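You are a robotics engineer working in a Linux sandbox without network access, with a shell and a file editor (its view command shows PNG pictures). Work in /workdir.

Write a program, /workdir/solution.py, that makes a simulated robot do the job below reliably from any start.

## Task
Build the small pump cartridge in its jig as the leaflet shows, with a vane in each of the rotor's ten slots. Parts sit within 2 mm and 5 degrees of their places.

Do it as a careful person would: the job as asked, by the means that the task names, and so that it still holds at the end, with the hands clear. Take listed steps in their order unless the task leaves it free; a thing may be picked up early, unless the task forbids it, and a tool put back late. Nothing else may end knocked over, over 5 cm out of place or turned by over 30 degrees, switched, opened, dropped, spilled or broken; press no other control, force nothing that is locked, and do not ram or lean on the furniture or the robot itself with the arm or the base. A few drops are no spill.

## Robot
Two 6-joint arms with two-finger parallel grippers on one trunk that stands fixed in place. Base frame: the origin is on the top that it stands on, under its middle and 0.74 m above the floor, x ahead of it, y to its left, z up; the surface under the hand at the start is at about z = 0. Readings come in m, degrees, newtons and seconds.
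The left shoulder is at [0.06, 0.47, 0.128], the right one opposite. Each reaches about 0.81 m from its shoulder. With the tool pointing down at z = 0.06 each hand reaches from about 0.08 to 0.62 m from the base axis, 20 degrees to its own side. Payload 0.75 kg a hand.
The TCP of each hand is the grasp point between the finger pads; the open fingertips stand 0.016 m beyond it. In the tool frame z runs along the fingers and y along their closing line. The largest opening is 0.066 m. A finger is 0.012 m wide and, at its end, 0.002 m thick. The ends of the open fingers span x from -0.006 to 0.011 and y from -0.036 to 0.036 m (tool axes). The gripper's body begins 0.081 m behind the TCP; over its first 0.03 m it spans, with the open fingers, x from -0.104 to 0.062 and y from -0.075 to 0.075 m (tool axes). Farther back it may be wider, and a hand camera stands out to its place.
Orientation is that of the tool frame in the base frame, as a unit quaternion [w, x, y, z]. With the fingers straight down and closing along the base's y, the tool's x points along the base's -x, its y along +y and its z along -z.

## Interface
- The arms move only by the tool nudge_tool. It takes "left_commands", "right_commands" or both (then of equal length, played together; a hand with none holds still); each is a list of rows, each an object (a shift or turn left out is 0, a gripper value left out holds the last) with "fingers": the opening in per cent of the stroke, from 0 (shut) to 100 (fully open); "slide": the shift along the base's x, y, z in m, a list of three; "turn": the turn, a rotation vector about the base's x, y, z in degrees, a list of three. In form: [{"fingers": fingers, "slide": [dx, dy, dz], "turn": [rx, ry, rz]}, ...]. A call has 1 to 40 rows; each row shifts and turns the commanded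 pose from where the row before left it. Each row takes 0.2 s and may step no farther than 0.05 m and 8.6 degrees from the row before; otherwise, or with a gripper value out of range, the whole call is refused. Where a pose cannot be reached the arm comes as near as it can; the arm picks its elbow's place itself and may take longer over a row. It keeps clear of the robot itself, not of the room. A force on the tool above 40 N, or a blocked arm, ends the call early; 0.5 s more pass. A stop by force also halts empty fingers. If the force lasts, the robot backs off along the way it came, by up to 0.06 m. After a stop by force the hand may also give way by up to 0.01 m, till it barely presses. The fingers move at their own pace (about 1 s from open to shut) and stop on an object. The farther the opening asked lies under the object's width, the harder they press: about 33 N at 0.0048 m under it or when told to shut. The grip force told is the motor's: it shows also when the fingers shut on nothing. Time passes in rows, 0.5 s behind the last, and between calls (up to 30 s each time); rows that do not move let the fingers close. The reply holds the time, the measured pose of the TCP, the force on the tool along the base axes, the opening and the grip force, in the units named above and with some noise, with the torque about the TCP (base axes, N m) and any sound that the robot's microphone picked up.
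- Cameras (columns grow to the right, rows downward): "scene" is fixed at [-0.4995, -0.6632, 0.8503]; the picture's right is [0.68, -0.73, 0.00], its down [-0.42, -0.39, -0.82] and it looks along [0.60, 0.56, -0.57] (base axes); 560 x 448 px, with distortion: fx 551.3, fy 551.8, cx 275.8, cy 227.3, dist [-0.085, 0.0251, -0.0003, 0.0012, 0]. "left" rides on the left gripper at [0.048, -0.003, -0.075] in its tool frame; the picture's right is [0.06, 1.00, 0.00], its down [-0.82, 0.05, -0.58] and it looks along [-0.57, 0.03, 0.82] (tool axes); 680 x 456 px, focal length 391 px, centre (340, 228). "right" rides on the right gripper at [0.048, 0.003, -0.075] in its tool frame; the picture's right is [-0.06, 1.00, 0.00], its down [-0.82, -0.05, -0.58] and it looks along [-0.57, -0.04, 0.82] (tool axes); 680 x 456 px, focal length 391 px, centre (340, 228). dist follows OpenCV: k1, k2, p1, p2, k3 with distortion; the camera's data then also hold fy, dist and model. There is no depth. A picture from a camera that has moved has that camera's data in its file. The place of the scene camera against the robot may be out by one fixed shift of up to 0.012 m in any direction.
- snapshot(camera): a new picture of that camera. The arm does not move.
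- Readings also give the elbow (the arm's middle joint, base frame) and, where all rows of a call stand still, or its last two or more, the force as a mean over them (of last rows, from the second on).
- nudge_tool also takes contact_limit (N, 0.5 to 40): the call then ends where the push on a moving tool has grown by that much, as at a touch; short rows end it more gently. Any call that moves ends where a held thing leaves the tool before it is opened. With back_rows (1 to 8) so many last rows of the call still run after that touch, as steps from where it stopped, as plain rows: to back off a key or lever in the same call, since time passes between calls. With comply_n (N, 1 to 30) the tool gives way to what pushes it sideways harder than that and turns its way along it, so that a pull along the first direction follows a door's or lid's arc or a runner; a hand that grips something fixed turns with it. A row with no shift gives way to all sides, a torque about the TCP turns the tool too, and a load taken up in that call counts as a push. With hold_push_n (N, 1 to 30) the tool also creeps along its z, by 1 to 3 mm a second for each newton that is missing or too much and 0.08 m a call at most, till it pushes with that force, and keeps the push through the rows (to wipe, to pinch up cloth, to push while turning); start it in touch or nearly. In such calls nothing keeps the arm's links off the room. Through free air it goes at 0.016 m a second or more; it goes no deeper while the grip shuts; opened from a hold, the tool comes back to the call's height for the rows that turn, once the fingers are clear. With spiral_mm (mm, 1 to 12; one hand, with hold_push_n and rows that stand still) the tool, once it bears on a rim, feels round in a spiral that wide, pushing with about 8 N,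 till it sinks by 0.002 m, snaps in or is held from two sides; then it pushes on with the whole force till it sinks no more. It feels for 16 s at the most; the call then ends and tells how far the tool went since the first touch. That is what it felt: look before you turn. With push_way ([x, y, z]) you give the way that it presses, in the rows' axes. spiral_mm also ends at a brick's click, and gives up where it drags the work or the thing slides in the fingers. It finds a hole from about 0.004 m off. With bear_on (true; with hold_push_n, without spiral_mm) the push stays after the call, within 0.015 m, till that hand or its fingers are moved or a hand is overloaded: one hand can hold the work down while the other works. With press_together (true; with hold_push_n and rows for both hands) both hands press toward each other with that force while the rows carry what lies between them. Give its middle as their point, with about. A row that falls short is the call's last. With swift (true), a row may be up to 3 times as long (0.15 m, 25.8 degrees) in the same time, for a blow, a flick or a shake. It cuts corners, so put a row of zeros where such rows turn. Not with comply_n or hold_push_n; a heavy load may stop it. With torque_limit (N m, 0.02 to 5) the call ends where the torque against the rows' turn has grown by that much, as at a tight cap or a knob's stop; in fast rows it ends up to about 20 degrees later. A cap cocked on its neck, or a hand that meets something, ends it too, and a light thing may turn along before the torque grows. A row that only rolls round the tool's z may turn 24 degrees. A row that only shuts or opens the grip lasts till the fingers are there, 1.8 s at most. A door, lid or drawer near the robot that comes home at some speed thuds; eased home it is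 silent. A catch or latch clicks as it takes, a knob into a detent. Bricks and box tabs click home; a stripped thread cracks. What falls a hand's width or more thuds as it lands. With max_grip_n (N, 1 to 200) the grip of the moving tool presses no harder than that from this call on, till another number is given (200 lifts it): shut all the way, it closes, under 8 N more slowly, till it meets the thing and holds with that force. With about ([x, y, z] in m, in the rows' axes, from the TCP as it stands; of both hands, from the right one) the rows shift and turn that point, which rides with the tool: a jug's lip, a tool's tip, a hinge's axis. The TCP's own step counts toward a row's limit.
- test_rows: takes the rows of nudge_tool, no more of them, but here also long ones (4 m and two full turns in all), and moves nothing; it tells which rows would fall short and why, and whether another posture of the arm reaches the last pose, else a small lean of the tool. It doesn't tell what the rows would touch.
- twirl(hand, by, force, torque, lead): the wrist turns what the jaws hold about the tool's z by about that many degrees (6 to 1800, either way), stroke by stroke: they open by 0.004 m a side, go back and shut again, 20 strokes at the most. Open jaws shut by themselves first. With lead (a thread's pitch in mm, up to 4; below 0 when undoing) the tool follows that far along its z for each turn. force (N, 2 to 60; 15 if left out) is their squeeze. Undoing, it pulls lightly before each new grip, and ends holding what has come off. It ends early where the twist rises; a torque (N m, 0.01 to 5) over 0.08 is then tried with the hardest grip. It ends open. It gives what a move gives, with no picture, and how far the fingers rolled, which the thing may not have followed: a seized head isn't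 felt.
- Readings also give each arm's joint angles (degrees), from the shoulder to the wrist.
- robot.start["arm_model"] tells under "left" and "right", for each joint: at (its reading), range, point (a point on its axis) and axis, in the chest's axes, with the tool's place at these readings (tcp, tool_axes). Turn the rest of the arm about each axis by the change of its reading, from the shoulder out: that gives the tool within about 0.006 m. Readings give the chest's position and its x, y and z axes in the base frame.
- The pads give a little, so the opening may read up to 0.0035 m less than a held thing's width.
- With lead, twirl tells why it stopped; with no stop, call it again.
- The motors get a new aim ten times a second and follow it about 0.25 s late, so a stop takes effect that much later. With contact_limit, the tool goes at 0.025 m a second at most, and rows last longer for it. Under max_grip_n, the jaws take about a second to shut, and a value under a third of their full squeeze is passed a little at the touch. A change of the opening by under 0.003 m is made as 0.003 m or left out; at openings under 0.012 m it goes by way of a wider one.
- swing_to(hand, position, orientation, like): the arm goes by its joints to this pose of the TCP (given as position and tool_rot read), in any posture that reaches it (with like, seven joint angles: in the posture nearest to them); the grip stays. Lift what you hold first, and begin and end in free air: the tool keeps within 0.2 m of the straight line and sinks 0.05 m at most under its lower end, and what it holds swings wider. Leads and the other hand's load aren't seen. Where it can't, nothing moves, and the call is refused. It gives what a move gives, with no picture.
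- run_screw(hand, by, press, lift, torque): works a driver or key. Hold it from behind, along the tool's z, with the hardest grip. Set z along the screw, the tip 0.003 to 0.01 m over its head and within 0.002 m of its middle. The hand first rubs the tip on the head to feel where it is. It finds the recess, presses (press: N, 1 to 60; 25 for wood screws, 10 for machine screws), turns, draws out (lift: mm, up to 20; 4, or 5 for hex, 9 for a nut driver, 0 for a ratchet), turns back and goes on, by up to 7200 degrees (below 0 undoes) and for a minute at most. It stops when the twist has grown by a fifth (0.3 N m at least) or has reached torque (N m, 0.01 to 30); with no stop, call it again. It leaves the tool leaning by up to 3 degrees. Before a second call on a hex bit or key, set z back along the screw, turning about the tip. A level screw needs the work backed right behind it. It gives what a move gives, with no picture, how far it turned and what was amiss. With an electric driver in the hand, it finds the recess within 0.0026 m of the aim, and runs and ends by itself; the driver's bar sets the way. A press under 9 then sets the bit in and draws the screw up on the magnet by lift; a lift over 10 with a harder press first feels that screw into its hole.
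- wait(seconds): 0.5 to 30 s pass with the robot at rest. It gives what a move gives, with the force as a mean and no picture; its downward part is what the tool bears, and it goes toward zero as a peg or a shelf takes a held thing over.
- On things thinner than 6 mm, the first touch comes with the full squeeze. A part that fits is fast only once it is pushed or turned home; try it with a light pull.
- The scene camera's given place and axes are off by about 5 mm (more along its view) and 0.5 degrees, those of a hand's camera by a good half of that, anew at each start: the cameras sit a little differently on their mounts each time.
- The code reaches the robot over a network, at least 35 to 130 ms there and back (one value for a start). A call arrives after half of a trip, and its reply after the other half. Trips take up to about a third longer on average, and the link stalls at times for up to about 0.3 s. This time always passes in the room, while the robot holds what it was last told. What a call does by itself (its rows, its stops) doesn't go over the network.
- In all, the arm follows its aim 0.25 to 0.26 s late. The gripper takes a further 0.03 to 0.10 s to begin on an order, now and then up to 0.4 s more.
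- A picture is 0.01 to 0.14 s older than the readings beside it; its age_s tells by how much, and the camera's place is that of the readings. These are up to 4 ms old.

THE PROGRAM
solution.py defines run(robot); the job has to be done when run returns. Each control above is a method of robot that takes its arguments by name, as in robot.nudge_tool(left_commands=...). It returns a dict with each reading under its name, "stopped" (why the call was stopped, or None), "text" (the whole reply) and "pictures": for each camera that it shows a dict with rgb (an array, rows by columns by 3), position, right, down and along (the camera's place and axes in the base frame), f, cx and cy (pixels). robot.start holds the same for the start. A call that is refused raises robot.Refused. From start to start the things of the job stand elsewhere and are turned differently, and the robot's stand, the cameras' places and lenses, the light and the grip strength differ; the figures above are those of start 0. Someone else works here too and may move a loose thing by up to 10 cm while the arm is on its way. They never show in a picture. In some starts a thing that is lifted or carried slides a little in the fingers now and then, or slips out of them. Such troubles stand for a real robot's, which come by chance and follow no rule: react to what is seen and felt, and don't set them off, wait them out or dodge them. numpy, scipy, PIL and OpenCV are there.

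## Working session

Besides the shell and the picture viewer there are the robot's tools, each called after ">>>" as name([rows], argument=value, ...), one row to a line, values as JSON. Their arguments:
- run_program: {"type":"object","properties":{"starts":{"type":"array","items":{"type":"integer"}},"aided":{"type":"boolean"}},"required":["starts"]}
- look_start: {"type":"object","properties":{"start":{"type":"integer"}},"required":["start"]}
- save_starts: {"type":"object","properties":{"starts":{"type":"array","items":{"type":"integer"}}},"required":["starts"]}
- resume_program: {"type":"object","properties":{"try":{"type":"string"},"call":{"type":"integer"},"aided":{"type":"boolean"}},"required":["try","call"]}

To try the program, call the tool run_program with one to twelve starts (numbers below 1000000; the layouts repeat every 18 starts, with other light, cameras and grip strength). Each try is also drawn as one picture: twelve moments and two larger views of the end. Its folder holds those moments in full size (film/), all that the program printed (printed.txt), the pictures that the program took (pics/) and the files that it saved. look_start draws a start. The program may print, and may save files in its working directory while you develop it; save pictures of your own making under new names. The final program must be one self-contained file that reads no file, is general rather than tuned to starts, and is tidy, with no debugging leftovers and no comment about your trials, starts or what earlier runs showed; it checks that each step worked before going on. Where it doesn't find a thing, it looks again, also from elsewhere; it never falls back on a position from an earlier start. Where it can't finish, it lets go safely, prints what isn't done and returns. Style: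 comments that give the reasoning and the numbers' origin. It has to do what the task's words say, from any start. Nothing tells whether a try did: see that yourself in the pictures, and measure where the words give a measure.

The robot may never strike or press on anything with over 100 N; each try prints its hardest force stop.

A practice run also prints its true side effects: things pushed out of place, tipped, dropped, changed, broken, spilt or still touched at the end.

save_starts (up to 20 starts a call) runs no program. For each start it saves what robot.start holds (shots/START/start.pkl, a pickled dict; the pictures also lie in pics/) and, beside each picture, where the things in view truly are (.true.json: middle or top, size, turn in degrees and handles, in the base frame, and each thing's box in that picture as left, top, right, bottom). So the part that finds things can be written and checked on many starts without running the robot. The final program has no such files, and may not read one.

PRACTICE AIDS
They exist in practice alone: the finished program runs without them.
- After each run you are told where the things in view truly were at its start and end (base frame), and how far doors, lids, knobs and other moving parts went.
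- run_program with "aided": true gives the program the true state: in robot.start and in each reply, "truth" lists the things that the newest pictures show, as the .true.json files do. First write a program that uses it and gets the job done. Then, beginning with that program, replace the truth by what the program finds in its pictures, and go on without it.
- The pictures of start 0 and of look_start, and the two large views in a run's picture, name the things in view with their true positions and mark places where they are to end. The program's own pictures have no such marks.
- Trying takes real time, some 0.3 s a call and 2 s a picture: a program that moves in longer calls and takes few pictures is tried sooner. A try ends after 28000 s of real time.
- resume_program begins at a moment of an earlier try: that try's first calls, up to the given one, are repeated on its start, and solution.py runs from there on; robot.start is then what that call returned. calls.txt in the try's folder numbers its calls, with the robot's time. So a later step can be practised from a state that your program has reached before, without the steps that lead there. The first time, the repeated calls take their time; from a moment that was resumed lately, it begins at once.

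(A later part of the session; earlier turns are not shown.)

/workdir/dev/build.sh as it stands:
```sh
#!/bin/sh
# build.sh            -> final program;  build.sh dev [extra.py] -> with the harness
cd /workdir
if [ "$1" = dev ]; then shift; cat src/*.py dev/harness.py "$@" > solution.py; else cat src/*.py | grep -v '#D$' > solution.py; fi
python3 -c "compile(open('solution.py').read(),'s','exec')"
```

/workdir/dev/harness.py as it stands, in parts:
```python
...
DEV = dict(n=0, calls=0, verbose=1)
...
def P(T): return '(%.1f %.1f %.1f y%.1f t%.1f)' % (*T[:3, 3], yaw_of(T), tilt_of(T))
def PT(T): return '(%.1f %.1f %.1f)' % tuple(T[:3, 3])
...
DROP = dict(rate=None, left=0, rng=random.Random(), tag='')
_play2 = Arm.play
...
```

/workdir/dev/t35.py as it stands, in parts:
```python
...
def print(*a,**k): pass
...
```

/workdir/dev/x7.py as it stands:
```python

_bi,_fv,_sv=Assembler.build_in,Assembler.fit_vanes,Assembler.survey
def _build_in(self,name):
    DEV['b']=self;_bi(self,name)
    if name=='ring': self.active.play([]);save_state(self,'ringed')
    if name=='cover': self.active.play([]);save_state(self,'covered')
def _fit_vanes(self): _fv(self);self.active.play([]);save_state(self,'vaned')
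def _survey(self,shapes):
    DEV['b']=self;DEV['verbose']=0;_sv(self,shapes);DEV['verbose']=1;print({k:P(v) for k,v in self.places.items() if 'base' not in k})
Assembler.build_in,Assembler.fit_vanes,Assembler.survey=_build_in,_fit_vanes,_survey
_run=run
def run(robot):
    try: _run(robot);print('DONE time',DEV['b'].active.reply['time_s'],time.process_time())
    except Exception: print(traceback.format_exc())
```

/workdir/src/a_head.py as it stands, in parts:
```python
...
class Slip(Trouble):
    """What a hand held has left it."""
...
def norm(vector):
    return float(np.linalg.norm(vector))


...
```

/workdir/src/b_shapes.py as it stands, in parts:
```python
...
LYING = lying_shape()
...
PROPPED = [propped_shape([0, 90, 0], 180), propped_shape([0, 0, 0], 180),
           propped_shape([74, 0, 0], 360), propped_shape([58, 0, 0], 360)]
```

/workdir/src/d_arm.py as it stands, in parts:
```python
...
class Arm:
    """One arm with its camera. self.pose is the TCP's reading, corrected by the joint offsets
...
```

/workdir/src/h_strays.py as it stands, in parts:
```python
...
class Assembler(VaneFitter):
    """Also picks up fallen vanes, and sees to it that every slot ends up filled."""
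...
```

```bash
cd /workdir && cat dev/harness.py && cat src/f_parts.py
```

```text
# ---- DEV HARNESS (not in the final program)
import pickle, time, traceback
np.set_printoptions(linewidth=200, suppress=True, precision=2)
import builtins
_LOG = open('log.txt', 'a', buffering=1)
def print(*a, file=None, **k): builtins.print(*a, file=file or _LOG, **k)
DEV = dict(n=0, calls=0, verbose=1)
_look = Arm.look
def _dev_look(self):
    v = _look(self); DEV['n'] += 1; v.n = DEV['n']; v.side = self.side
    pickle.dump(dict(jpg=cv2.imencode('.png', v.rgb.astype(np.uint8))[1], f=v.focal, tool=v.tool, mount=self.mount, opening=self.opening, side=self.side,
                     reading=self.reading, angles=self.angles, t=self.reply['time_s']), open('v%03d.pkl' % v.n, 'wb'))
    return v
Arm.look = _dev_look
FITS = []
def P(T): return '(%.1f %.1f %.1f y%.1f t%.1f)' % (*T[:3, 3], yaw_of(T), tilt_of(T))
def PT(T): return '(%.1f %.1f %.1f)' % tuple(T[:3, 3])
_depth = [0]
def _wrap(name):
    orig = getattr(View, name)
    def f(self, shape, *a, **k):
        _depth[0] += 1
        try: s = orig(self, shape, *a, **k)
        finally: _depth[0] -= 1
        if not _depth[0]:
            n = getattr(self, 'n', 0); others = k.get('others', a[2] if name == 'fit' and len(a) > 2 else a[4] if name == 'find' and len(a) > 4 else ()); FITS.append((n, shape.name, s.pose, s.score, self.outline(shape, s.pose, others)[1].astype(np.float32)))
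            pickle.dump(FITS, open('fits.pkl', 'wb'))
            if DEV['verbose']: print(' v%d %s %s %s sc %.2f n%d' % (n, name, shape.name, P(s.pose), s.score, s.seen))
        return s
    setattr(View, name, f)
_wrap('fit'); _wrap('find')
_note = Arm.note
MOVES = []
def _dev_note(self, reply):
    _note(self, reply); DEV['calls'] += 1
    with open('moves.txt', 'a') as f:
        print('%d t%.1f %s %s F%s w%.1f g%.0f %s' % (DEV['calls'], reply['time_s'], self.side[0], PT(self.pose), np.round(self.force), self.opening, reply[self.side + '_grip_force'], DEV.pop('sent', '')), file=f)
    extra = {k: v for k, v in reply.items() if 'sound' in k or 'heard' in k}
    if self.stopped or extra: print(' !! t%.1f' % reply['time_s'], self.side, self.stopped, extra, PT(self.pose))
Arm.note = _dev_note
_play = Arm.play
def _dev_play(self, twists, opening=None, rest=1):
    options=''
    DEV['sent'] = 'sent %d %s %s %s' % (len(twists), np.round(np.sum(twists, 0), 1) if len(twists) else '', '' if opening is None else 'op%.1f' % opening, options or '')
    return _play(self, twists, opening, rest)
Arm.play = _dev_play
def save_state(b, name):
    d = dict(places=b.places, built={k: v[1] for k, v in b.built.items()}, stock=b.stock, empty=b.empty, active=b.active.side,
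             arms=[dict(offsets=a.offsets, mount=a.mount, lead=a.lead, jig=a.jig, mount_known=a.mount_known) for a in b.arms])
    pickle.dump(d, open(name + '.pkl', 'wb')); print('STATE', name, 'time', b.active.reply['time_s'])
def load_state(b, path):
    d = pickle.load(open(path, 'rb')); S = {s.name: s for s in (ROTOR, FILLED_RING, COVER)}
    b.places, b.stock, b.empty = d["places"], d["stock"], d["empty"]; b.built = {k: (S[k], v) for k, v in d['built'].items()}
    for a, s in zip(b.arms, d['arms']):
        a.__dict__.update(s)
        if a.side == d['active']: b.active = a
def fix_start(robot, s):
    st = pickle.load(open('/workdir/shots/%d/start.pkl' % s, 'rb'))
    for k in st: robot.start.setdefault(k, st[k])
    robot.start['pictures'] = st['pictures']
# ---- injected drops
import random
DROP = dict(rate=None, left=0, rng=random.Random(), tag='')
_play2 = Arm.play
def truth(robot, word):
    for cam in ('scene',):
        for t in robot.snapshot(camera=cam).get('truth', []):
            if word in t['name'] and (word != 'vane' or t['name'] == 'small vane' and (t['tilt'] > 8 or not 0.019 < t['centre'][2] < 0.023 and abs(t['centre'][2] - .049) > .002)):
                print('TRUTH', t['name'], np.array(t['centre']) * 1000, 'yaw', t['yaw'], 'tilt', t['tilt'])
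def _drop_play(self, twists, opening=None, rest=1):
    if self.holding and opening is None and DROP['left'] > 0 and len(twists):
        t = DROP['rng'].expovariate(DROP['rate']) / 0.2
        if t < len(twists) + 5:
            n = min(int(t), len(twists)); DROP['left'] -= 1; w = self.opening
            _play2(self, list(twists[:n]), None, 0) if n else None
            print('DROP', DROP['tag'], PT(self.pose), 'jig', PT(self.jig))
            _play2(self, [], max(w + 4, 12.5), 3); p = self.reading
            if w > 11: _play2(self, [np.r_[0, 0, 6, 0, 0, 0]] * 3, None, 1)
            truth(self.robot, DROP['tag'])
            raise Slip('it slipped out of the fingers')
    return _play2(self, twists, opening, rest)
Arm.play = _drop_play


# ---------------------------------------------------------------- putting one thing into another

PUSH = 7.0      # how far the command goes below a rim; the arm presses with about 1 N for each mm
HOVER = 35.0    # height of the fingertips above a thing for the last look before it is gripped
IN_HAND = [2, 2, 2, 3, 3, 3]
# The pins' chamfers catch a hole from 1.2 mm off, so spots 1.5 mm apart leave no gap.
SPOTS = [np.zeros(2)] + [polar(1.5, angle)[:2] for angle in range(0, 360, 60)]


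def grasp_at(point, depth, yaw, lean):
    """The tool pose that has the pads reach depth below a point on a thing's top."""
    axes = pointing_down(yaw, lean)
    return pose(point - UP * depth / 2 - axes @ (FINGERTIP - UP * depth / 2), axes)


def reach_for(arm, goal, back, tolerance):
    """Brings the open fingers down on both sides of a thing, from the shift back."""
    arm.come_down(pose(back) @ goal, 0.9)
    arm.come_down(goal, tolerance, tries=4)
    print('at grasp', twist_to(goal, arm.pose))  #D
    if arm.pose[2, 3] > goal[2, 3] + 3:
        arm.shunned.append(goal)
        raise Trouble("the fingers do not get down beside it")


def see_held(view, shape, held):
    """A held thing's pose in the tool frame. It may have slid along the pads or turned between them.
    In a weak grip the ring pries them apart: it droops, or a pin under it tips it up."""
    side = np.sign(held[1, 3])
    best = Sighting(None, 0.0, 0)
    for droop, down, turn in product((0, 7, -7) if shape is RING else (0,), (0, 4, 8), (0, 8, -8, 16, -16)):
        slid = raised(view.tool @ pose(axes=rot([side * droop, turn, 0])) @ held, -down)
        best = max(best, view.fit(shape, slid, IN_HAND, reaches=WIDE), key=lambda s: s.score)
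        if best.score > GOOD:
            break
    if best.score < FAIR:
        raise Trouble("it does not sit in the fingers as it should")
    print('held', twist_to(np.eye(4), inv(view.tool @ held) @ best.pose))  #D
    return inv(view.tool) @ best.pose


def touch_down(arm, goal):
    """Lines up just above the pose at which a held thing meets its hole, and pushes lightly past it."""
    arm.come_down(raised(goal, 3), 0.6)
    print('  entry', twist_to(goal, arm.pose))  #D
    arm.creep(twist_to(arm.pose, raised(goal, -PUSH)), step=1.5)


def feel_in(arm, rim, held, depth):
    """Lowers a held part to the pose rim, where it meets the pins or the shaft, and on to a depth.
    Each move scatters by about 0.6 mm, so where it stays on them it is slid round under a light push."""
    touch_down(arm, rim @ inv(held))
    command = -PUSH
    for spot in np.repeat(SPOTS, 3, axis=0):
        miss = apply(rim, (*spot, 0)) - (arm.pose @ held)[:3, 3]
        print('  feel', spot, twist_to(np.eye(4), inv(rim) @ arm.pose @ held), arm.force)  #D
        if miss[2] > depth:
            break
        way = np.r_[miss[:2] * min(1.0, 1.5 / norm(miss[:2])), 0, 0, 0, 0] * (norm(miss[:2]) > 0.35)
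        way += arm.slack(way)
        way[2] = min(0.0, -miss[2] - PUSH - command)
        command += way[2]
        count = int(max(norm(way[:2]) / 0.6, -way[2] / 1.5)) + 1
        arm.play([way / count] * count)


def has_entered(T):
    """Whether a part, posed against the rim, is below it at both pins. Heights are good to 2 mm."""
    return apply(T, [(x, y, 0) for x, y in PIN_HOLES])[:, 2].max() < -3.5


def sink(arm, height, push=2 * PUSH, command=np.inf):
    """Lets the tool down to a height, or until it bears on something with about push newtons, and
    returns how far it stays above. A slight rocking keeps a close fit from wedging."""
    command = min(command, arm.pose[2, 3])
    for attempt in range(8):
        left = arm.pose[2, 3] - height
        print('  sink', round(left, 1), round(command - height, 1), PT(arm.pose), arm.force)  #D
        way = min(left, push, command - arm.pose[2, 3] + push)
        if left < 1 or way < 1:
            break
        count = int(way / 1.5) + 1
        rocking = [np.r_[0, 0, 0, polar(0.6 * (attempt > 1), 90 * row)] for row in range(4 * (count // 4))]
        rocking += [np.zeros(6)] * (count % 4)
        arm.play([np.r_[-UP * way / count, 0, 0, 0] + rock for rock in rocking])
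        command -= way
    return arm.pose[2, 3] - height


def swivel(arm, frame, turn):
    """Turns the hand about a frame's upright axis. Friction holds it back, so that takes several goes."""
    goal = frame @ level((0, 0, 0), turn) @ inv(frame) @ arm.pose
    for _ in range(5):
        arm.creep(twist_to(arm.pose, goal) * [1, 1, 0, 0, 0, 1], step=1.5)
        print('turned', twist_to(goal, arm.pose), arm.force)  #D
        if abs(twist_to(arm.pose, goal)[5]) < 0.5:
            break


# ---------------------------------------------------------------- rotor, ring and cover

# built: how it looks in its place; top, width: of what is gripped; depth: how far the fingertips
# reach below that top; opening: of the fingers before; seat: the height of its underside when built
# in; entry: the height at which it first meets the jig; release: how far above its seat it is let
# go (the finger in the ring's bore cannot pass the rotor); reach: how far out an arm can lift it
Part = namedtuple("Part", "shape built top width depth opening seat entry release reach")
PARTS = {"rotor": Part(ROTOR, ROTOR, BODY, 62.0, 18.0, STROKE, PLATE_TOP, SHAFT_TOP - 2, -0.5, 520.0),
         "ring": Part(RING, FILLED_RING, BODY, 12.9, 16.0, 30.0, PLATE_TOP, PIN_TOP, 18.0, 487.0),
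         "cover": Part(COVER, COVER, BOSS_TOP, 36.6, 11.0, 52.0, STACK_TOP, PIN_TOP, -0.5, 530.0)}
# turn: of the part on the plate; clearing: where it is set down instead, to be taken anew from there
Plan = namedtuple("Plan", "cost arm grasp turn clearing", defaults=(np.inf, None, None, None, None))
CLEARINGS = [np.array([x, y, 0.0]) for x, y in product(range(140, 341, 40), range(-320, 321, 40))]


def grasps_for(part, steepest):
    """Ways to hold a part, in its own frame. Rotor and boss are held across; the ring is too wide
    for that and is held by its wall. The tool may lean about the line along which it closes."""
    leans = [0] + [sign * lean for lean in (10, 18, 25, 32, 40, 48, 55, 62) if lean <= steepest for sign in (1, -1)]
    for lean, yaw in product(leans, range(0, 360, 15)):
        if part.shape is not RING:
            yield grasp_at(UP * part.top, part.depth, yaw, lean), 0.5 * abs(lean)
            continue
        for side in (-90, 90):
            way = polar(1, yaw + side)
            wall = (RING_RADIUS + cam_radius(yaw + side)) / 2
            yield grasp_at(UP * part.top + way * wall, part.depth, yaw, lean), 0.5 * abs(lean) + 6 * abs(way[0])


class Builder(Bench):
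    """Puts the large parts on the plate."""

    def __init__(self, robot):
        super().__init__(robot)
        self.built = {}     # name: the part's shape and its pose on the plate

    def stack(self, without=()):
        """The plate with what is built on it."""
        return combined([(PLATE, np.eye(4))] + [body for name, body in self.built.items() if name not in without])

    def ready(self, arm):
        self.use(arm)
        if arm.jig is None:
            self.calibrate(arm, self.stack() if self.built else JIG)

    def see_jig(self, view, others=(), loaded=False):
        """Renews the jig's place from a view, if that shows it well. The rotor may have turned, so
        it is left out as soon as the ring gives enough edges. Past a large part too little of the
        jig shows to tell its distance, so its height and tilt are then taken as known."""
        shape, jig = self.stack(["rotor"] if "ring" in self.built else []), upright(self.active.jig)
        slack = [3, 3, 0.15, 0.15, 0.15, 0.7] if loaded else [5, 5, 4, 0.7, 0.7, 1.5]
        if len(view.outline(shape, jig, others)[0]) < 60:
            return False
        sighting = view.fit(shape, jig, slack, others, WIDE)
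        if sighting.score < GOOD:
            sighting = max(sighting, view.find(shape, jig, 20, slack, 7 if loaded else 16, others, count=3),
                           key=lambda s: s.score)
        if sighting.score < FAIR or sighting.seen < 50:
            return False
        self.places["jig"] = sighting.pose
        if not loaded:
            self.active.jig = sighting.pose
        return True

    def lifting_cost(self, arm, part, tool, ignoring=()):
        """How awkward it is to hold a part at a pose of the tool, and to lift it from there."""
        ignoring = [part.shape.name, *ignoring]
        cost = self.cost(arm, tool, part.opening, ignoring)
        if cost < np.inf:
            cost += arm.strain(at_height(tool, TRAVEL_HEIGHT), part.reach)
            cost += self.crowding(backed(tool, part.depth + HOVER), part.opening, ignoring) / 2
        return cost

    def plan_direct(self, part, place):
        """The best arm, grasp and turn for taking a part from a place to the jig. The ring's lean
        stays small enough for the camera to see its top while it is held."""
        best, jig = Plan(), self.places["jig"]
        for arm in self.arms:
            if norm(place[:2, 3] - arm.chain.shoulder[:2]) > 700:
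                continue
            for grasp, cost in grasps_for(part, 32 if part.shape is RING else 48):
                cost += (arm is not self.active) * 5
                if cost < best.cost:
                    cost += self.lifting_cost(arm, part, place @ grasp)
                for turn in np.arange(90 if part.shape is ROTOR else 0, 450, part.shape.period):
                    if cost >= best.cost:
                        break
                    goal = jig @ level(UP * part.seat, turn) @ grasp
                    if part.shape is ROTOR and abs((inv(jig) @ goal)[0, 1]) > 0.6:
                        continue    # the fingers would come down on the pins
                    total = cost + self.lifting_cost(arm, part, goal, ["jig"])
                    if total < best.cost:
                        best = Plan(total, arm, grasp, turn)
        return best

    def plan_detour(self, part, place):
        """The best way of taking a part from a place to a clear one, from which an arm can bring it to the jig."""
        def effort(arm, point, ignoring=()):
            return min(self.lifting_cost(arm, part, grasp_at(point + UP * part.top, 0, yaw, -20), ignoring)
                       for yaw in range(0, 360, 45))
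        # A ring that hangs on a pin comes free only if it is taken at its low side.
        ways = [(cost + 8 * place[2, :2] @ grasp[:2, 3] + self.lifting_cost(arm, part, place @ grasp), arm, grasp)
                for arm in self.arms if norm(place[:2, 3] - arm.chain.shoulder[:2]) < 750
                for grasp, cost in grasps_for(part, 62)]
        cost, arm, grasp = min(ways, key=lambda way: way[0], default=Plan()[:3])
        builders = [(effort(other, apply(self.places["jig"], UP * part.seat), ["jig"]), other) for other in self.arms]
        best = Plan()
        for point in CLEARINGS:
            # 95 mm keep the part clear of the jig's foot and the block's corners too.
            if cost < np.inf and min(self.gaps([point], [part.shape.name])) > 95:
                onward = min((at_jig + effort(other, point) for at_jig, other in builders if at_jig < FAR), default=FAR)
                for turn in (0, -30, 30, -60, 60):
                    clearing = level(point + UP * self.places["jig"][2, 3], yaw_of(place) + turn)
                    total = cost + (self.lifting_cost(arm, part, clearing @ grasp) + onward) / 5
                    if total < best.cost:
                        best = Plan(total, arm, grasp, None, clearing)
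        return best

    def plan(self, part):
        """Straight to the jig; from a very awkward place, or from where it lies askew on the jig,
        by way of a handier one."""
        place = self.places[part.shape.name]
        if place[2, 3] > JIG_TOP:
            return self.plan_detour(part, place)
        direct = self.plan_direct(part, place)
        detour = self.plan_detour(part, place) if direct.cost > AWKWARD else Plan()
        if detour.arm and max(detour.cost, self.plan_direct(part, detour.clearing).cost) < direct.cost - 15:
            return detour
        return direct

    def take(self, part):
        """Finds a part and grips it. Returns the plan and the part's pose in the tool frame."""
        shape = part.shape
        arm = self.plan(part).arm or self.active
        self.ready(arm)
        self.locate(arm, shape, [(self.stack(), self.places["jig"])])
        plan = self.plan(part)
        arm = plan.arm
        if arm is None:
            raise Trouble("it is out of reach")
        self.ready(arm)
        print('PLAN', shape.name, plan.cost, arm.side, plan.turn, None if plan.clearing is None else P(plan.clearing), 'lean', np.degrees(np.arcsin(-plan.grasp[2, 0])))  #D
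        view = arm.look_from(backed(self.places[shape.name] @ plan.grasp, part.depth + HOVER), part.opening)
        sighting = view.find(shape, self.places[shape.name], 15, ROUGH, 5, [(self.stack(), self.places["jig"])])
        if sighting.score < FAIR:
            raise Trouble("it is no longer where it was")
        reach_for(arm, sighting.pose @ plan.grasp, sighting.pose[:3, 2] * (part.depth + 5), 1.5)
        arm.take_hold(part.width)
        return plan, inv(arm.pose) @ sighting.pose

    def put(self, part, plan, held):
        """Carries the held part to the jig and lowers it to its seat."""
        arm, shape = plan.arm, part.shape

        def seat(height):
            return self.places["jig"] @ level(UP * height, plan.turn)

        def blindness(T):
            """The part hides the jig from right above it, so the jig is first seen from beside."""
            seen = view.foreseen(T).outline(self.stack(), self.places["jig"], [(shape, T @ held)])[0]
            return (self.cost(arm, T, ignoring=[shape.name]) + arm.strain(T, part.reach) - min(len(seen), 200) / 2
                    + 0.5 * norm(((T @ held) - seat(0))[:2, 3]))

        def look():
            nonlocal held
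            view = arm.look()
            held = see_held(view, shape, held)
            return self.see_jig(view, [(shape, view.tool @ held)], loaded=True)

        def goes_in():
            """It may give way in the fingers, so only a look tells whether it has followed the hand down."""
            nonlocal held
            feel_in(arm, seat(part.entry), held, min(10.0, 0.7 * (part.entry - part.seat)))
            held = see_held(arm.look(), shape, held)
            print('REACHED', P(inv(seat(part.entry)) @ arm.pose @ held))  #D
            if has_entered(inv(seat(part.entry)) @ arm.pose @ held):
                return True
            # Lifted as it is, a part that hangs askew on one pin would lock; so it is set level on the way.
            arm.creep(twist_to(arm.pose, seat(part.entry + 12) @ inv(held)), step=1.5)
            return False
        view = arm.look()
        asides = sorted((nudged(seat(PIN_TOP + 25) @ inv(held), np.r_[polar(far, angle), 0, 0, 0])
                         for far in (45, 70, 100) for angle in range(0, 360, 30)), key=blindness)
        arm.lift(45)
        for aside in asides[:5]:
            try:
                arm.travel(aside)
                seen = look()
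                arm.go(seat(PIN_TOP + 22) @ inv(held), speed=15)
                arm.come_down(seat(part.entry + 10) @ inv(held), 1.5, tries=2)
                if (look() or seen) and goes_in():
                    # Pushed at one side, the ring may bind on the pins; let go, it slides on by itself.
                    sink(arm, (seat(part.seat + part.release) @ inv(held))[2, 3], PUSH if shape is RING else 2 * PUSH)
                    return
            except Halt:
                arm.play([])
            arm.lift(PIN_TOP + 20 - (arm.pose @ held)[2, 3])
        raise Trouble("it does not go in")

    def poise(self, arm, point, hindrance=lambda tool: 0):
        """Brings the shut fingertips just above a point, and returns the pose in which they touch it."""
        goal = min((grasp_at(point, 0, yaw, lean) for lean in (0, -20) for yaw in range(0, 360, 30)),
                   key=lambda T: self.cost(arm, T, 0, ["jig"]) + hindrance(T))
        arm.travel(raised(goal, 25), opening=0.0)
        arm.come_down(raised(goal, 4), 1.0)
        return goal

    def press(self, arm, point, height):
        """Pushes down from above a point until the fingertips are at a height."""
        sink(arm, self.poise(arm, point)[2, 3] + height - point[2])
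        arm.lift(45)

    def sits(self, part):
        """Looks whether a part sits in its place. One that hangs on the way there is pressed down."""
        arm, name, presses = self.active, part.shape.name, 0
        self.ready(arm)
        for view in self.views_of(arm, apply(arm.jig, UP * STACK_TOP), (170, 190, 170, 210)):
            jig = upright(arm.jig)
            sighting = best_of(part.built, [
                view.find(part.built, jig @ pose(UP * height), 8, [3, 3, 5, 2, 2, 10],
                          18 if part.shape is ROTOR else 7, [(self.stack(), jig)])
                for height in np.arange(part.seat, part.entry + 1, 7)])
            if sighting.score < FAIR:
                continue
            found = inv(jig) @ sighting.pose
            print('SEATED', name, P(found), sighting.score)  #D
            if found[2, 3] < part.seat + 3 and tilt_of(found) < 4:
                self.built[name] = part.built, level(UP * part.seat, yaw_of(found) if part.shape is ROTOR else 0)
                self.see_jig(view)
                return True
            if presses == 2 or not has_entered(raised(found, -part.entry)):
                break
            radius = {"rotor": 16, "ring": 40, "cover": 14}[name]
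            point = max(apply(sighting.pose, [[0, y, part.top] for y in (-radius, radius)]), key=lambda p: p[2])
            self.press(arm, point, jig[2, 3] + part.seat + part.top - 3)
            presses += 1
        return False

    def set_down(self, arm, goal, push=2 * PUSH):
        """Sets a held thing down at a pose of the tool, or failing that where the hand is."""
        try:
            arm.travel(raised(goal, 30))
            arm.come_down(raised(goal, 15), 0.6)
        finally:
            if arm.holding:
                while arm.pose[2, 3] > goal[2, 3] + 30 and sink(arm, arm.pose[2, 3] - 25) < 10:
                    pass
                sink(arm, goal[2, 3] - 2, push)

    def attempt(self, part):
        """One go at bringing a part to the jig. Its place is noted wherever it leaves the hand."""
        plan, held = self.take(part)
        arm, source = plan.arm, plan.arm.pose
        try:
            if plan.clearing is None:
                self.put(part, plan, held)
            else:
                arm.lift(45)
                self.set_down(arm, plan.clearing @ plan.grasp)
        except Trouble:
            if arm.holding:
                arm.shunned.append(source)
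                self.set_down(arm, source)
            raise
        finally:
            self.places[part.shape.name] = at_height(upright(arm.pose @ held), 0)

    def build_in(self, name):
        """Goes on until the part is seen in its place; even one that has slipped may have got there."""
        for _ in range(12):
            with tolerating(f"The {name}"):
                self.attempt(PARTS[name])
            with tolerating(f"The {name}"):
                self.active.let_go(45)
                if norm((self.places[name] - self.places["jig"])[:2, 3]) < 80 and self.sits(PARTS[name]):
                    del self.places[name]
                    return
                self.ready(self.active)   # a part that missed its place may have taken the plate round
                any(map(self.see_jig, self.views_of(self.active, apply(self.active.jig, UP * PLATE_TOP), (200, 220))))
        raise Trouble(f"the {name} could not be built in")

    def turn_stack(self, arm, turn):
        """Turns the plate with all that is on it, by the cover's boss."""
        cover = PARTS["cover"]
        grasps = [(pose(UP * cover.seat) @ grasp, cost) for grasp, cost in grasps_for(cover, 48)]
        grasp = min(grasps, key=lambda pair: pair[1] + self.cost(arm, arm.jig @ pair[0], cover.opening, ["jig"]))[0]
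        self.see_jig(arm.look_from(backed(arm.jig @ grasp, cover.depth + HOVER), cover.opening))
        reach_for(arm, arm.jig @ grasp, UP * (cover.depth + 5), 1.0)
        arm.take_hold(cover.width)
        swivel(arm, arm.jig, turn)
        arm.jig = self.places["jig"] = arm.jig @ level((0, 0, 0), turn)

    def square_up(self):
        """The plate turns freely in its jig, and a part that goes onto the pins may take it round
        by some degrees. From 2 degrees on it is turned back."""
        arm = self.active
        for view in self.views_of(arm, apply(arm.jig, UP * PLATE_TOP), (200, 220) * 4):
            if not self.see_jig(view):
                continue
            foot = view.find(FOOT, arm.jig, 3, [1, 1, 1, 0.3, 0.3, 10], 45, [(self.stack(), arm.jig)])
            if foot.score > FAIR and foot.seen >= 30:
                turn = yaw_of(inv(arm.jig) @ foot.pose)
                print('SQUARE', round(turn, 1))  #D
                if abs(turn) < 2:
                    return
                with tolerating("The plate"):
                    self.turn_stack(arm, turn)
                arm.let_go(45)
        raise Trouble("the plate is not seen to stand square in its jig")
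```

```bash
cd /workdir && cat dev/t42.py && cat dev/ed.py && ls runs | tail -20
```

```text
from lib import *
import os,multiprocessing as mp
cv2.setNumThreads(1)
S={s.name:s for s in (ROTOR,FILLED_RING,COVER)}
SHAPES=[LYING]+PROPPED;NM=['flat','edge','end','l16','l32']
def cell(r):
    b=Assembler.__new__(Assembler);b.places=r['places'];b.stock=r['stock'];b.built={k:(S[k],v) for k,v in r['built'].items()};return b
def cands(b,v,point):
    jig, block, others = upright(b.places["jig"]), upright(b.places["block"]), b.bodies()
    bench = level((*point[:2], jig[2, 3]), 0);out=[]
    beds = (raised(jig, STACK_TOP), 46), (raised(jig, JIG_TOP), 80), (raised(block, BLOCK_TOP), 80), (bench, 170)
    for k,shape in enumerate(SHAPES):
        for bed,radius in beds:
            for rank,(m,guess) in enumerate(v.search(shape,bed,radius,np.arange(0,shape.period,9 if k else 6),4,1.3 if k else 1.0)):
                if (bed is bench or is_solid(apply(guess,-2*UP),others)) and has_room(shape,guess,others):
                    s=v.fit(shape,guess,[10,10,.5,2,5,10] if k else ON_ITS_BED,others)
                    P_=shape.edges[:,:3];col=np.median(v.colours(v.project(apply(s.pose,(P_+P_.mean(0))/2))[None])[0],0)
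                    out.append((k,s.pose,s.score,s.seen,col.min()/col.max(),rank))
    return out
def job(a):
    run,i,r=a;b=cell(r);res=[]
    for n,T in r['views']:
        t=time.time();res.append((n,cands(b,view(run,n),r['point']),time.time()-t))
    return run,i,res
if __name__=='__main__':
    J=[(os.path.basename(d),i,r) for d in sorted(glob.glob('/workdir/runs/055_*')) for i,r in enumerate(pickle.load(open(d+'/drops.pkl','rb')))]
    t=time.time();print(job(J[0])[2][0][2],len(J),os.cpu_count(),flush=True)
    with mp.Pool(min(8,os.cpu_count())) as p: R=p.map(job,J,1)
    pickle.dump(R,open('/tmp/c42.pkl','wb'));print(time.time()-t)
def sub(f,a,b,cnt=1):
    f='/workdir/src/'+f;s=open(f).read(); assert s.count(a)>=1,(f,a); open(f,'w').write(s.replace(a,b,cnt))
def between(f,a,b,new):
    f='/workdir/src/'+f;s=open(f).read(); i=s.index(a); j=s.index(b,i) if b else len(s); open(f,'w').write(s[:i]+new+s[j:])
054_start214
054_start215
054_start216
054_start217
054_start218
054_start219
054_start220
054_start221
054_start222
054_start223
054_start224
054_start225
055_start0
055_start12
055_start13
055_start15
055_start2
055_start5
055_start7
055_start9
```

```bash
cd /workdir && cat > dev/x17.py <<'EOF'

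# full run, with vanes let go on their way
NDROP=1
class Proxy:
    def __init__(s,r): s.r=r;s.start=r.start;s.Refused=r.Refused
    def nudge_tool(s,**k):
        if 'inject' in DEV:
            rows=next(iter(k.values()));rows[min(DEV.pop('inject'),len(rows)-1)]['fingers']=20.0
        return s.r.nudge_tool(**k)
    def snapshot(s,**k):
        r=s.r.snapshot(**k);DEV['truth']=r.get('truth',[])
        o=[(np.round(np.array(t['centre'])*1000).tolist(),t['yaw'],t['tilt'],round((t['foot_top_z'][1]-t['foot_top_z'][0])*1000)) for t in odd()]
        if o and DEV.get('watch') and not same(o,DEV.get('odd')): print('TRUTH',o);DEV['odd']=o
        return r
def same(a,b): return b is not None and all(any(norm(np.subtract(x[0],y[0]))<2 for y in b) for x in a)
def odd(): return [t for t in DEV['truth'] if t['name']=='small vane' and (t['tilt']>12 or not (0.019<t['centre'][2]<0.023 or abs(t['centre'][2]-.049)<.002)) and t['centre'][2]<.09]
def _drop_play(self, twists, opening=None, rest=1):
    if self.holding and self.holding<4 and opening is None and DROP['left'] > 0 and len(twists):
        DROP['t']-=len(twists)
        if DROP['t']<0:
            n=len(twists)+DROP['t'];DROP['left']-=1;DEV['inject']=n;self.holding=0.0
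            _play2(self,list(twists[:n+3]),None,2)
            print('DROP vane',PT(self.pose),'jig',PT(self.jig));DEV['watch']=1
            raise Slip('it slipped out of the fingers')
    return _play2(self, twists, opening, rest)
Arm.play=_drop_play
WHEN=set(DROP['rng'].sample(range(10),NDROP));COUNT=[0]
_fit1=Assembler.fit_vane
def _fit_vane(self,arm,move):
    DROP.update(left=int(COUNT[0] in WHEN),t=DROP['rng'].randrange(6,34));COUNT[0]+=1;DEV['watch']=0
    try: _fit1(self,arm,move)
    finally: DROP['left']=0;DEV['watch']=1
Assembler.fit_vane=_fit_vane
_fs=Assembler.find_stray
def _find_stray(self,points):
    DEV['verbose']=0;t=time.process_time();n=DEV['n']
    rec=dict(points=list(points),places=dict(self.places),stock=set(self.stock),built={k:v[1] for k,v in self.built.items()},n=n,truth=DEV.get('odd'))
    try: r=_fs(self,points)
    finally: DEV['verbose']=1
    rec['truth2']=DEV.get('odd');pickle.dump(rec,open('stray%03d.pkl'%n,'wb'))
    print('FOUND',None if r is None else ([s is r[0] for s in [LYING]+PROPPED].index(True),P(r[1])),'views',n+1,DEV['n'],'cpu %.0f'%(time.process_time()-t));return r
Assembler.find_stray=_find_stray
_run7=run
def run(robot): _run7(Proxy(robot))
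EOF
sed -i 's/\^RESCUE\\|/^RESCUE\\|^FOUND\\|^DRAG\\|^STRAY\\|/' dev/sum.sh && cat dev/sum.sh | head -3 && sh dev/build.sh dev dev/x7.py dev/x17.py && echo ok
```

```text
#!/bin/sh
for d in /workdir/runs/$1_start*; do echo "== $(basename $d) $(grep -c '!!' $d/log.txt) stops, $(grep -c '^VANE' $d/log.txt) picks, $(grep -c '  entry' $d/log.txt) entries"; grep -h 'left the tool\|^DROP\|^TRUTH\|EMPTY\|^Not done\|^TRIM\|^SQUARE\|^RESCUE\|^FOUND\|^DRAG\|^STRAY\|^CLEAR\|^The \|^A vane\|DONE\|Trouble\|Slip\|Error\|Stopped\|STATION' $d/log.txt | grep -v 'raise ' | cut -c1-150 | uniq -c | cut -c6-; done
ok
```

>>> run_program(starts=[0,2,5,9,12,13,7,15], aided=true)

```text
start 0: the program ran to its end; ended at 1263 s after 719 calls; force stops 0; side effects: none; picture: runs/056_start0/film.png
truly, at the start (base frame, m): slotted rotor middle [0.333, 0.179, 0.017], turned 109.0 degrees; small cam ring middle [0.122, 0.123, 0.017], turned 135.0 degrees; inlet cover middle [0.39, 0.047, 0.014], turned 22.0 degrees; small vane middle [0.156, -0.067, 0.021], turned 19.0 degrees; small vane middle [0.166, -0.096, 0.021], turned 19.0 degrees; small vane middle [0.175, -0.124, 0.021], turned 19.0 degrees; small vane middle [0.185, -0.152, 0.021], turned 19.0 degrees; small vane middle [0.195, -0.181, 0.021], turned 19.0 degrees; small vane middle [0.192, -0.055, 0.021], turned 19.0 degrees; small vane middle [0.201, -0.083, 0.021], turned 19.0 degrees; small vane middle [0.211, -0.112, 0.021], turned 19.0 degrees; small vane middle [0.221, -0.14, 0.021], turned 19.0 degrees; small vane middle [0.231, -0.168, 0.021], turned 19.0 degrees; outlet plate middle [0.27, 0.05, 0.041], turned -90.0 degrees; leaflet middle [0.573, 0.087, 0.133], turned -91.0 degrees; vane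 block middle [0.193, -0.118, 0.008], turned -71.0 degrees
truly, at the end (base frame, m): small cam ring middle [0.27, 0.05, 0.049], turned -90.0 degrees; inlet cover middle [0.27, 0.05, 0.08], turned -90.0 degrees; vane block middle [0.198, -0.116, 0.008], turned -71.0 degrees; outlet plate middle [0.27, 0.05, 0.041], turned -90.0 degrees; box of nitrile gloves middle [0.62, -0.48, 0.033], turned -98.0 degrees; lid middle [0.62, 0.61, 0.153], turned -80.0 degrees

start 2: the program ran to its end; ended at 2037 s after 916 calls; force stops 0; side effects: none; picture: runs/056_start2/film.png
truly, at the start (base frame, m): slotted rotor middle [0.063, 0.178, 0.017], turned 92.0 degrees; small cam ring middle [0.438, 0.478, 0.017], turned 107.0 degrees; inlet cover middle [0.279, 0.34, 0.014], turned -89.0 degrees; small vane middle [0.29, 0.046, 0.021], turned -1.0 degrees; small vane middle [0.289, 0.016, 0.021], turned -1.0 degrees; small vane middle [0.289, -0.014, 0.021], turned -1.0 degrees; small vane middle [0.288, -0.044, 0.021], turned -1.0 degrees; small vane middle [0.287, -0.074, 0.021], turned -1.0 degrees; small vane middle [0.328, 0.045, 0.021], turned -1.0 degrees; small vane middle [0.327, 0.015, 0.021], turned -1.0 degrees; small vane middle [0.327, -0.015, 0.021], turned -1.0 degrees; small vane middle [0.326, -0.045, 0.021], turned -1.0 degrees; small vane middle [0.325, -0.075, 0.021], turned -1.0 degrees; vane block middle [0.308, -0.015, 0.008], turned -91.0 degrees; outlet plate middle [0.27, 0.15, 0.041], turned -90.0 degrees; leaflet middle [0.525, 0.127, 0.133], turned -105.0 degrees
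truly, at the end (base frame, m): slotted rotor middle [0.27, 0.15, 0.049], turned 175.0 degrees; small cam ring middle [0.27, 0.15, 0.049], turned 90.0 degrees; inlet cover middle [0.279, 0.34, 0.014], turned -89.0 degrees; small vane middle [0.247, 0.136, 0.049], turned 31.0 degrees; small vane middle [0.243, 0.152, 0.049], turned -5.0 degrees; small vane middle [0.264, 0.175, 0.049], turned -75.0 degrees; small vane middle [0.249, 0.168, 0.049], turned -43.0 degrees; small vane middle [0.29, 0.132, 0.049], turned 139.0 degrees; small vane middle [0.276, 0.124, 0.049], turned 103.0 degrees; small vane middle [0.33, -0.066, 0.028], turned -2.0 degrees; small vane middle [0.325, -0.079, 0.021], turned -1.0 degrees; outlet plate middle [0.27, 0.15, 0.041], turned -90.0 degrees; leaflet middle [0.542, 0.125, 0.133], turned -101.0 degrees; box of nitrile gloves middle [0.62, -0.38, 0.033], turned -98.0 degrees; vane block middle [0.307, -0.018, 0.008], turned -91.0 degrees

start 5: the program ran to its end; ended at 1583 s after 827 calls; force stops 0; side effects: none; picture: runs/056_start5/film.png
truly, at the start (base frame, m): slotted rotor middle [0.04, 0.198, 0.017], turned -147.0 degrees; small cam ring middle [0.302, 0.461, 0.017], turned -63.0 degrees; inlet cover middle [0.293, 0.291, 0.014], turned 155.0 degrees; small vane middle [0.205, -0.033, 0.021], turned 23.0 degrees; small vane middle [0.216, -0.06, 0.021], turned 23.0 degrees; small vane middle [0.228, -0.088, 0.021], turned 23.0 degrees; small vane middle [0.24, -0.116, 0.021], turned 23.0 degrees; small vane middle [0.251, -0.143, 0.021], turned 23.0 degrees; small vane middle [0.24, -0.018, 0.021], turned 23.0 degrees; small vane middle [0.251, -0.045, 0.021], turned 23.0 degrees; small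 vane middle [0.263, -0.073, 0.021], turned 23.0 degrees; small vane middle [0.275, -0.101, 0.021], turned 23.0 degrees; small vane middle [0.286, -0.128, 0.021], turned 23.0 degrees; outlet plate middle [0.27, 0.15, 0.041], turned -90.0 degrees; vane block middle [0.245, -0.08, 0.008], turned -67.0 degrees; leaflet middle [0.535, 0.079, 0.133], turned -71.0 degrees
truly, at the end (base frame, m): small cam ring middle [0.27, 0.15, 0.049], turned -90.0 degrees; inlet cover middle [0.27, 0.15, 0.08], turned 91.0 degrees; outlet plate middle [0.27, 0.15, 0.041], turned -90.0 degrees; vane block middle [0.245, -0.082, 0.008], turned -67.0 degrees; box of nitrile gloves middle [0.62, -0.38, 0.033], turned -98.0 degrees; leaflet middle [0.535, 0.079, 0.133], turned -71.0 degrees

start 9: the program ran to its end; ended at 1628 s after 948 calls; force stops 4, the hardest at 40 N; side effects: none; picture: runs/056_start9/film.png
truly, at the start (base frame, m): slotted rotor middle [0.401, 0.178, 0.017], turned 77.0 degrees; small cam ring middle [0.341, 0.398, 0.017], turned -104.0 degrees; inlet cover middle [0.102, 0.22, 0.014], turned -139.0 degrees; small vane middle [0.285, -0.112, 0.021], turned 21.0 degrees; small vane middle [0.296, -0.14, 0.021], turned 21.0 degrees; outlet plate middle [0.27, 0.15, 0.041], turned -90.0 degrees; vane block middle [0.257, -0.091, 0.008], turned -69.0 degrees; leaflet middle [0.599, 0.046, 0.133], turned -88.0 degrees; box of nitrile gloves middle [0.62, -0.38, 0.033], turned -98.0 degrees
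truly, at the end (base frame, m): small cam ring middle [0.27, 0.149, 0.049], turned -90.0 degrees; inlet cover middle [0.27, 0.15, 0.08], turned -90.0 degrees; outlet plate middle [0.27, 0.15, 0.041], turned -90.0 degrees; vane block middle [0.254, -0.082, 0.008], turned -69.0 degrees; box of nitrile gloves middle [0.62, -0.38, 0.033], turned -98.0 degrees

start 12: the program ran to its end; ended at 1252 s after 750 calls; force stops 0; side effects: none; picture: runs/056_start12/film.png
truly, at the start (base frame, m): slotted rotor middle [0.263, 0.272, 0.017], turned 156.0 degrees; small cam ring middle [0.093, 0.148, 0.017], turned 167.0 degrees; inlet cover middle [0.387, 0.082, 0.014], turned -99.0 degrees; small vane middle [0.257, -0.024, 0.021], turned -31.0 degrees; small vane middle [0.241, -0.05, 0.021], turned -31.0 degrees; small vane middle [0.226, -0.076, 0.021], turned -31.0 degrees; small vane middle [0.21, -0.101, 0.021], turned -31.0 degrees; small vane middle [0.194, -0.127, 0.021], turned -31.0 degrees; small vane middle [0.289, -0.044, 0.021], turned -31.0 degrees; small vane middle [0.274, -0.07, 0.021], turned -31.0 degrees; small vane middle [0.258, -0.095, 0.021], turned -31.0 degrees; small vane middle [0.242, -0.121, 0.021], turned -31.0 degrees; small vane middle [0.227, -0.147, 0.021], turned -31.0 degrees; vane block middle [0.242, -0.086, 0.008], turned -121.0 degrees; outlet plate middle [0.27, 0.15, 0.041], turned -90.0 degrees; leaflet middle [0.584, 0.142, 0.133], turned -84.0 degrees
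truly, at the end (base frame, m): small cam ring middle [0.27, 0.15, 0.049], turned 90.0 degrees; inlet cover middle [0.27, 0.15, 0.08], turned -90.0 degrees; outlet plate middle [0.27, 0.15, 0.041], turned -90.0 degrees; vane block middle [0.239, -0.089, 0.008], turned -121.0 degrees; box of nitrile gloves middle [0.62, -0.38, 0.033], turned -98.0 degrees; leaflet middle [0.584, 0.142, 0.133], turned -84.0 degrees

start 13: the program ran to its end; ended at 2607 s after 1102 calls; force stops 0; side effects: none; picture: runs/056_start13/film.png
truly, at the start (base frame, m): slotted rotor middle [0.091, 0.081, 0.017], turned -116.0 degrees; small cam ring middle [0.251, 0.24, 0.017], turned 156.0 degrees; inlet cover middle [0.457, 0.316, 0.014], turned -124.0 degrees; small vane middle [0.242, -0.114, 0.021], turned -1.0 degrees; small vane middle [0.242, -0.144, 0.021], turned -1.0 degrees; small vane middle [0.241, -0.174, 0.021], turned -1.0 degrees; small vane middle [0.241, -0.204, 0.021], turned -1.0 degrees; small vane middle [0.24, -0.234, 0.021], turned -1.0 degrees; small vane middle [0.28, -0.115, 0.021], turned -1.0 degrees; small vane middle [0.28, -0.145, 0.021], turned -1.0 degrees; small vane middle [0.279, -0.175, 0.021], turned -1.0 degrees; small vane middle [0.279, -0.205, 0.021], turned -1.0 degrees; small vane middle [0.278, -0.235, 0.021], turned -1.0 degrees; outlet plate middle [0.27, 0.05, 0.041], turned -90.0 degrees; leaflet middle [0.496, -0.128, 0.133], turned -97.0 degrees; vane block middle [0.26, -0.174, 0.008], turned -91.0 degrees
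truly, at the end (base frame, m): slotted rotor middle [0.27, 0.05, 0.049], turned -128.0 degrees; small cam ring middle [0.27, 0.05, 0.049], turned 90.0 degrees; inlet cover middle [0.457, 0.316, 0.014], turned -124.0 degrees; small vane middle [0.203, -0.235, 0.005], turned -128.0 degrees; vane block middle [0.262, -0.177, 0.008], turned -91.0 degrees; leaflet middle [0.506, -0.127, 0.133], turned -94.0 degrees; outlet plate middle [0.27, 0.05, 0.041], turned -90.0 degrees; lid middle [0.62, 0.61, 0.153], turned -80.0 degrees; box of nitrile gloves middle [0.62, -0.48, 0.033], turned -98.0 degrees

start 7: the program ran to its end; ended at 1528 s after 878 calls; force stops 3, the hardest at 40 N; side effects: none; picture: runs/056_start7/film.png
truly, at the start (base frame, m): slotted rotor middle [0.146, 0.233, 0.017], turned 161.0 degrees; small cam ring middle [0.365, 0.338, 0.017], turned 65.0 degrees; inlet cover middle [0.388, 0.067, 0.014], turned 162.0 degrees; small vane middle [0.148, 0.102, 0.021], turned -25.0 degrees; small vane middle [0.135, 0.075, 0.021], turned -25.0 degrees; small vane middle [0.122, 0.047, 0.021], turned -25.0 degrees; small vane middle [0.11, 0.02, 0.021], turned -25.0 degrees; small vane middle [0.097, -0.007, 0.021], turned -25.0 degrees; small vane middle [0.182, 0.086, 0.021], turned -25.0 degrees; small vane middle [0.17, 0.059, 0.021], turned -25.0 degrees; small vane middle [0.157, 0.031, 0.021], turned -25.0 degrees; small vane middle [0.144, 0.004, 0.021], turned -25.0 degrees; small vane middle [0.132, -0.023, 0.021], turned -25.0 degrees; outlet plate middle [0.27, 0.15, 0.041], turned -90.0 degrees; vane block middle [0.14, 0.039, 0.008], turned -115.0 degrees; leaflet middle [0.56, 0.144, 0.133], turned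 -90.0 degrees
truly, at the end (base frame, m): small cam ring middle [0.27, 0.15, 0.049], turned 91.0 degrees; inlet cover middle [0.27, 0.15, 0.08], turned -89.0 degrees; outlet plate middle [0.27, 0.15, 0.041], turned -89.0 degrees; leaflet middle [0.56, 0.144, 0.133], turned -90.0 degrees; box of nitrile gloves middle [0.62, -0.38, 0.033], turned -98.0 degrees

start 15: the program ran to its end; ended at 3131 s after 1311 calls; force stops 0; side effects: none; picture: runs/056_start15/film.png
truly, at the start (base frame, m): slotted rotor middle [0.128, 0.049, 0.017], turned 19.0 degrees; small cam ring middle [0.226, 0.189, 0.017], turned 147.0 degrees; inlet cover middle [0.414, 0.302, 0.014], turned -167.0 degrees; small vane middle [0.335, -0.133, 0.021], turned 19.0 degrees; small vane middle [0.345, -0.161, 0.021], turned 19.0 degrees; small vane middle [0.355, -0.189, 0.021], turned 19.0 degrees; small vane middle [0.351, -0.063, 0.021], turned 19.0 degrees; small vane middle [0.361, -0.092, 0.021], turned 19.0 degrees; small vane middle [0.371, -0.12, 0.021], turned 19.0 degrees; small vane middle [0.381, -0.148, 0.021], turned 19.0 degrees; small vane middle [0.391, -0.177, 0.021], turned 19.0 degrees; outlet plate middle [0.27, 0.05, 0.041], turned -90.0 degrees; vane block middle [0.353, -0.126, 0.008], turned -71.0 degrees; leaflet middle [0.548, -0.064, 0.133], turned -91.0 degrees; box of nitrile gloves middle [0.62, -0.48, 0.033], turned -98.0 degrees
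truly, at the end (base frame, m): slotted rotor middle [0.27, 0.05, 0.049], turned -17.0 degrees; small cam ring middle [0.27, 0.05, 0.049], turned 90.0 degrees; inlet cover middle [0.414, 0.302, 0.014], turned -167.0 degrees; small vane middle [0.335, -0.198, 0.015], turned 20.0 degrees; vane block middle [0.356, -0.127, 0.008], turned -70.0 degrees; outlet plate middle [0.27, 0.05, 0.041], turned -90.0 degrees; box of nitrile gloves middle [0.62, -0.48, 0.033], turned -98.0 degrees; lid middle [0.62, 0.61, 0.153], turned -80.0 degrees
```

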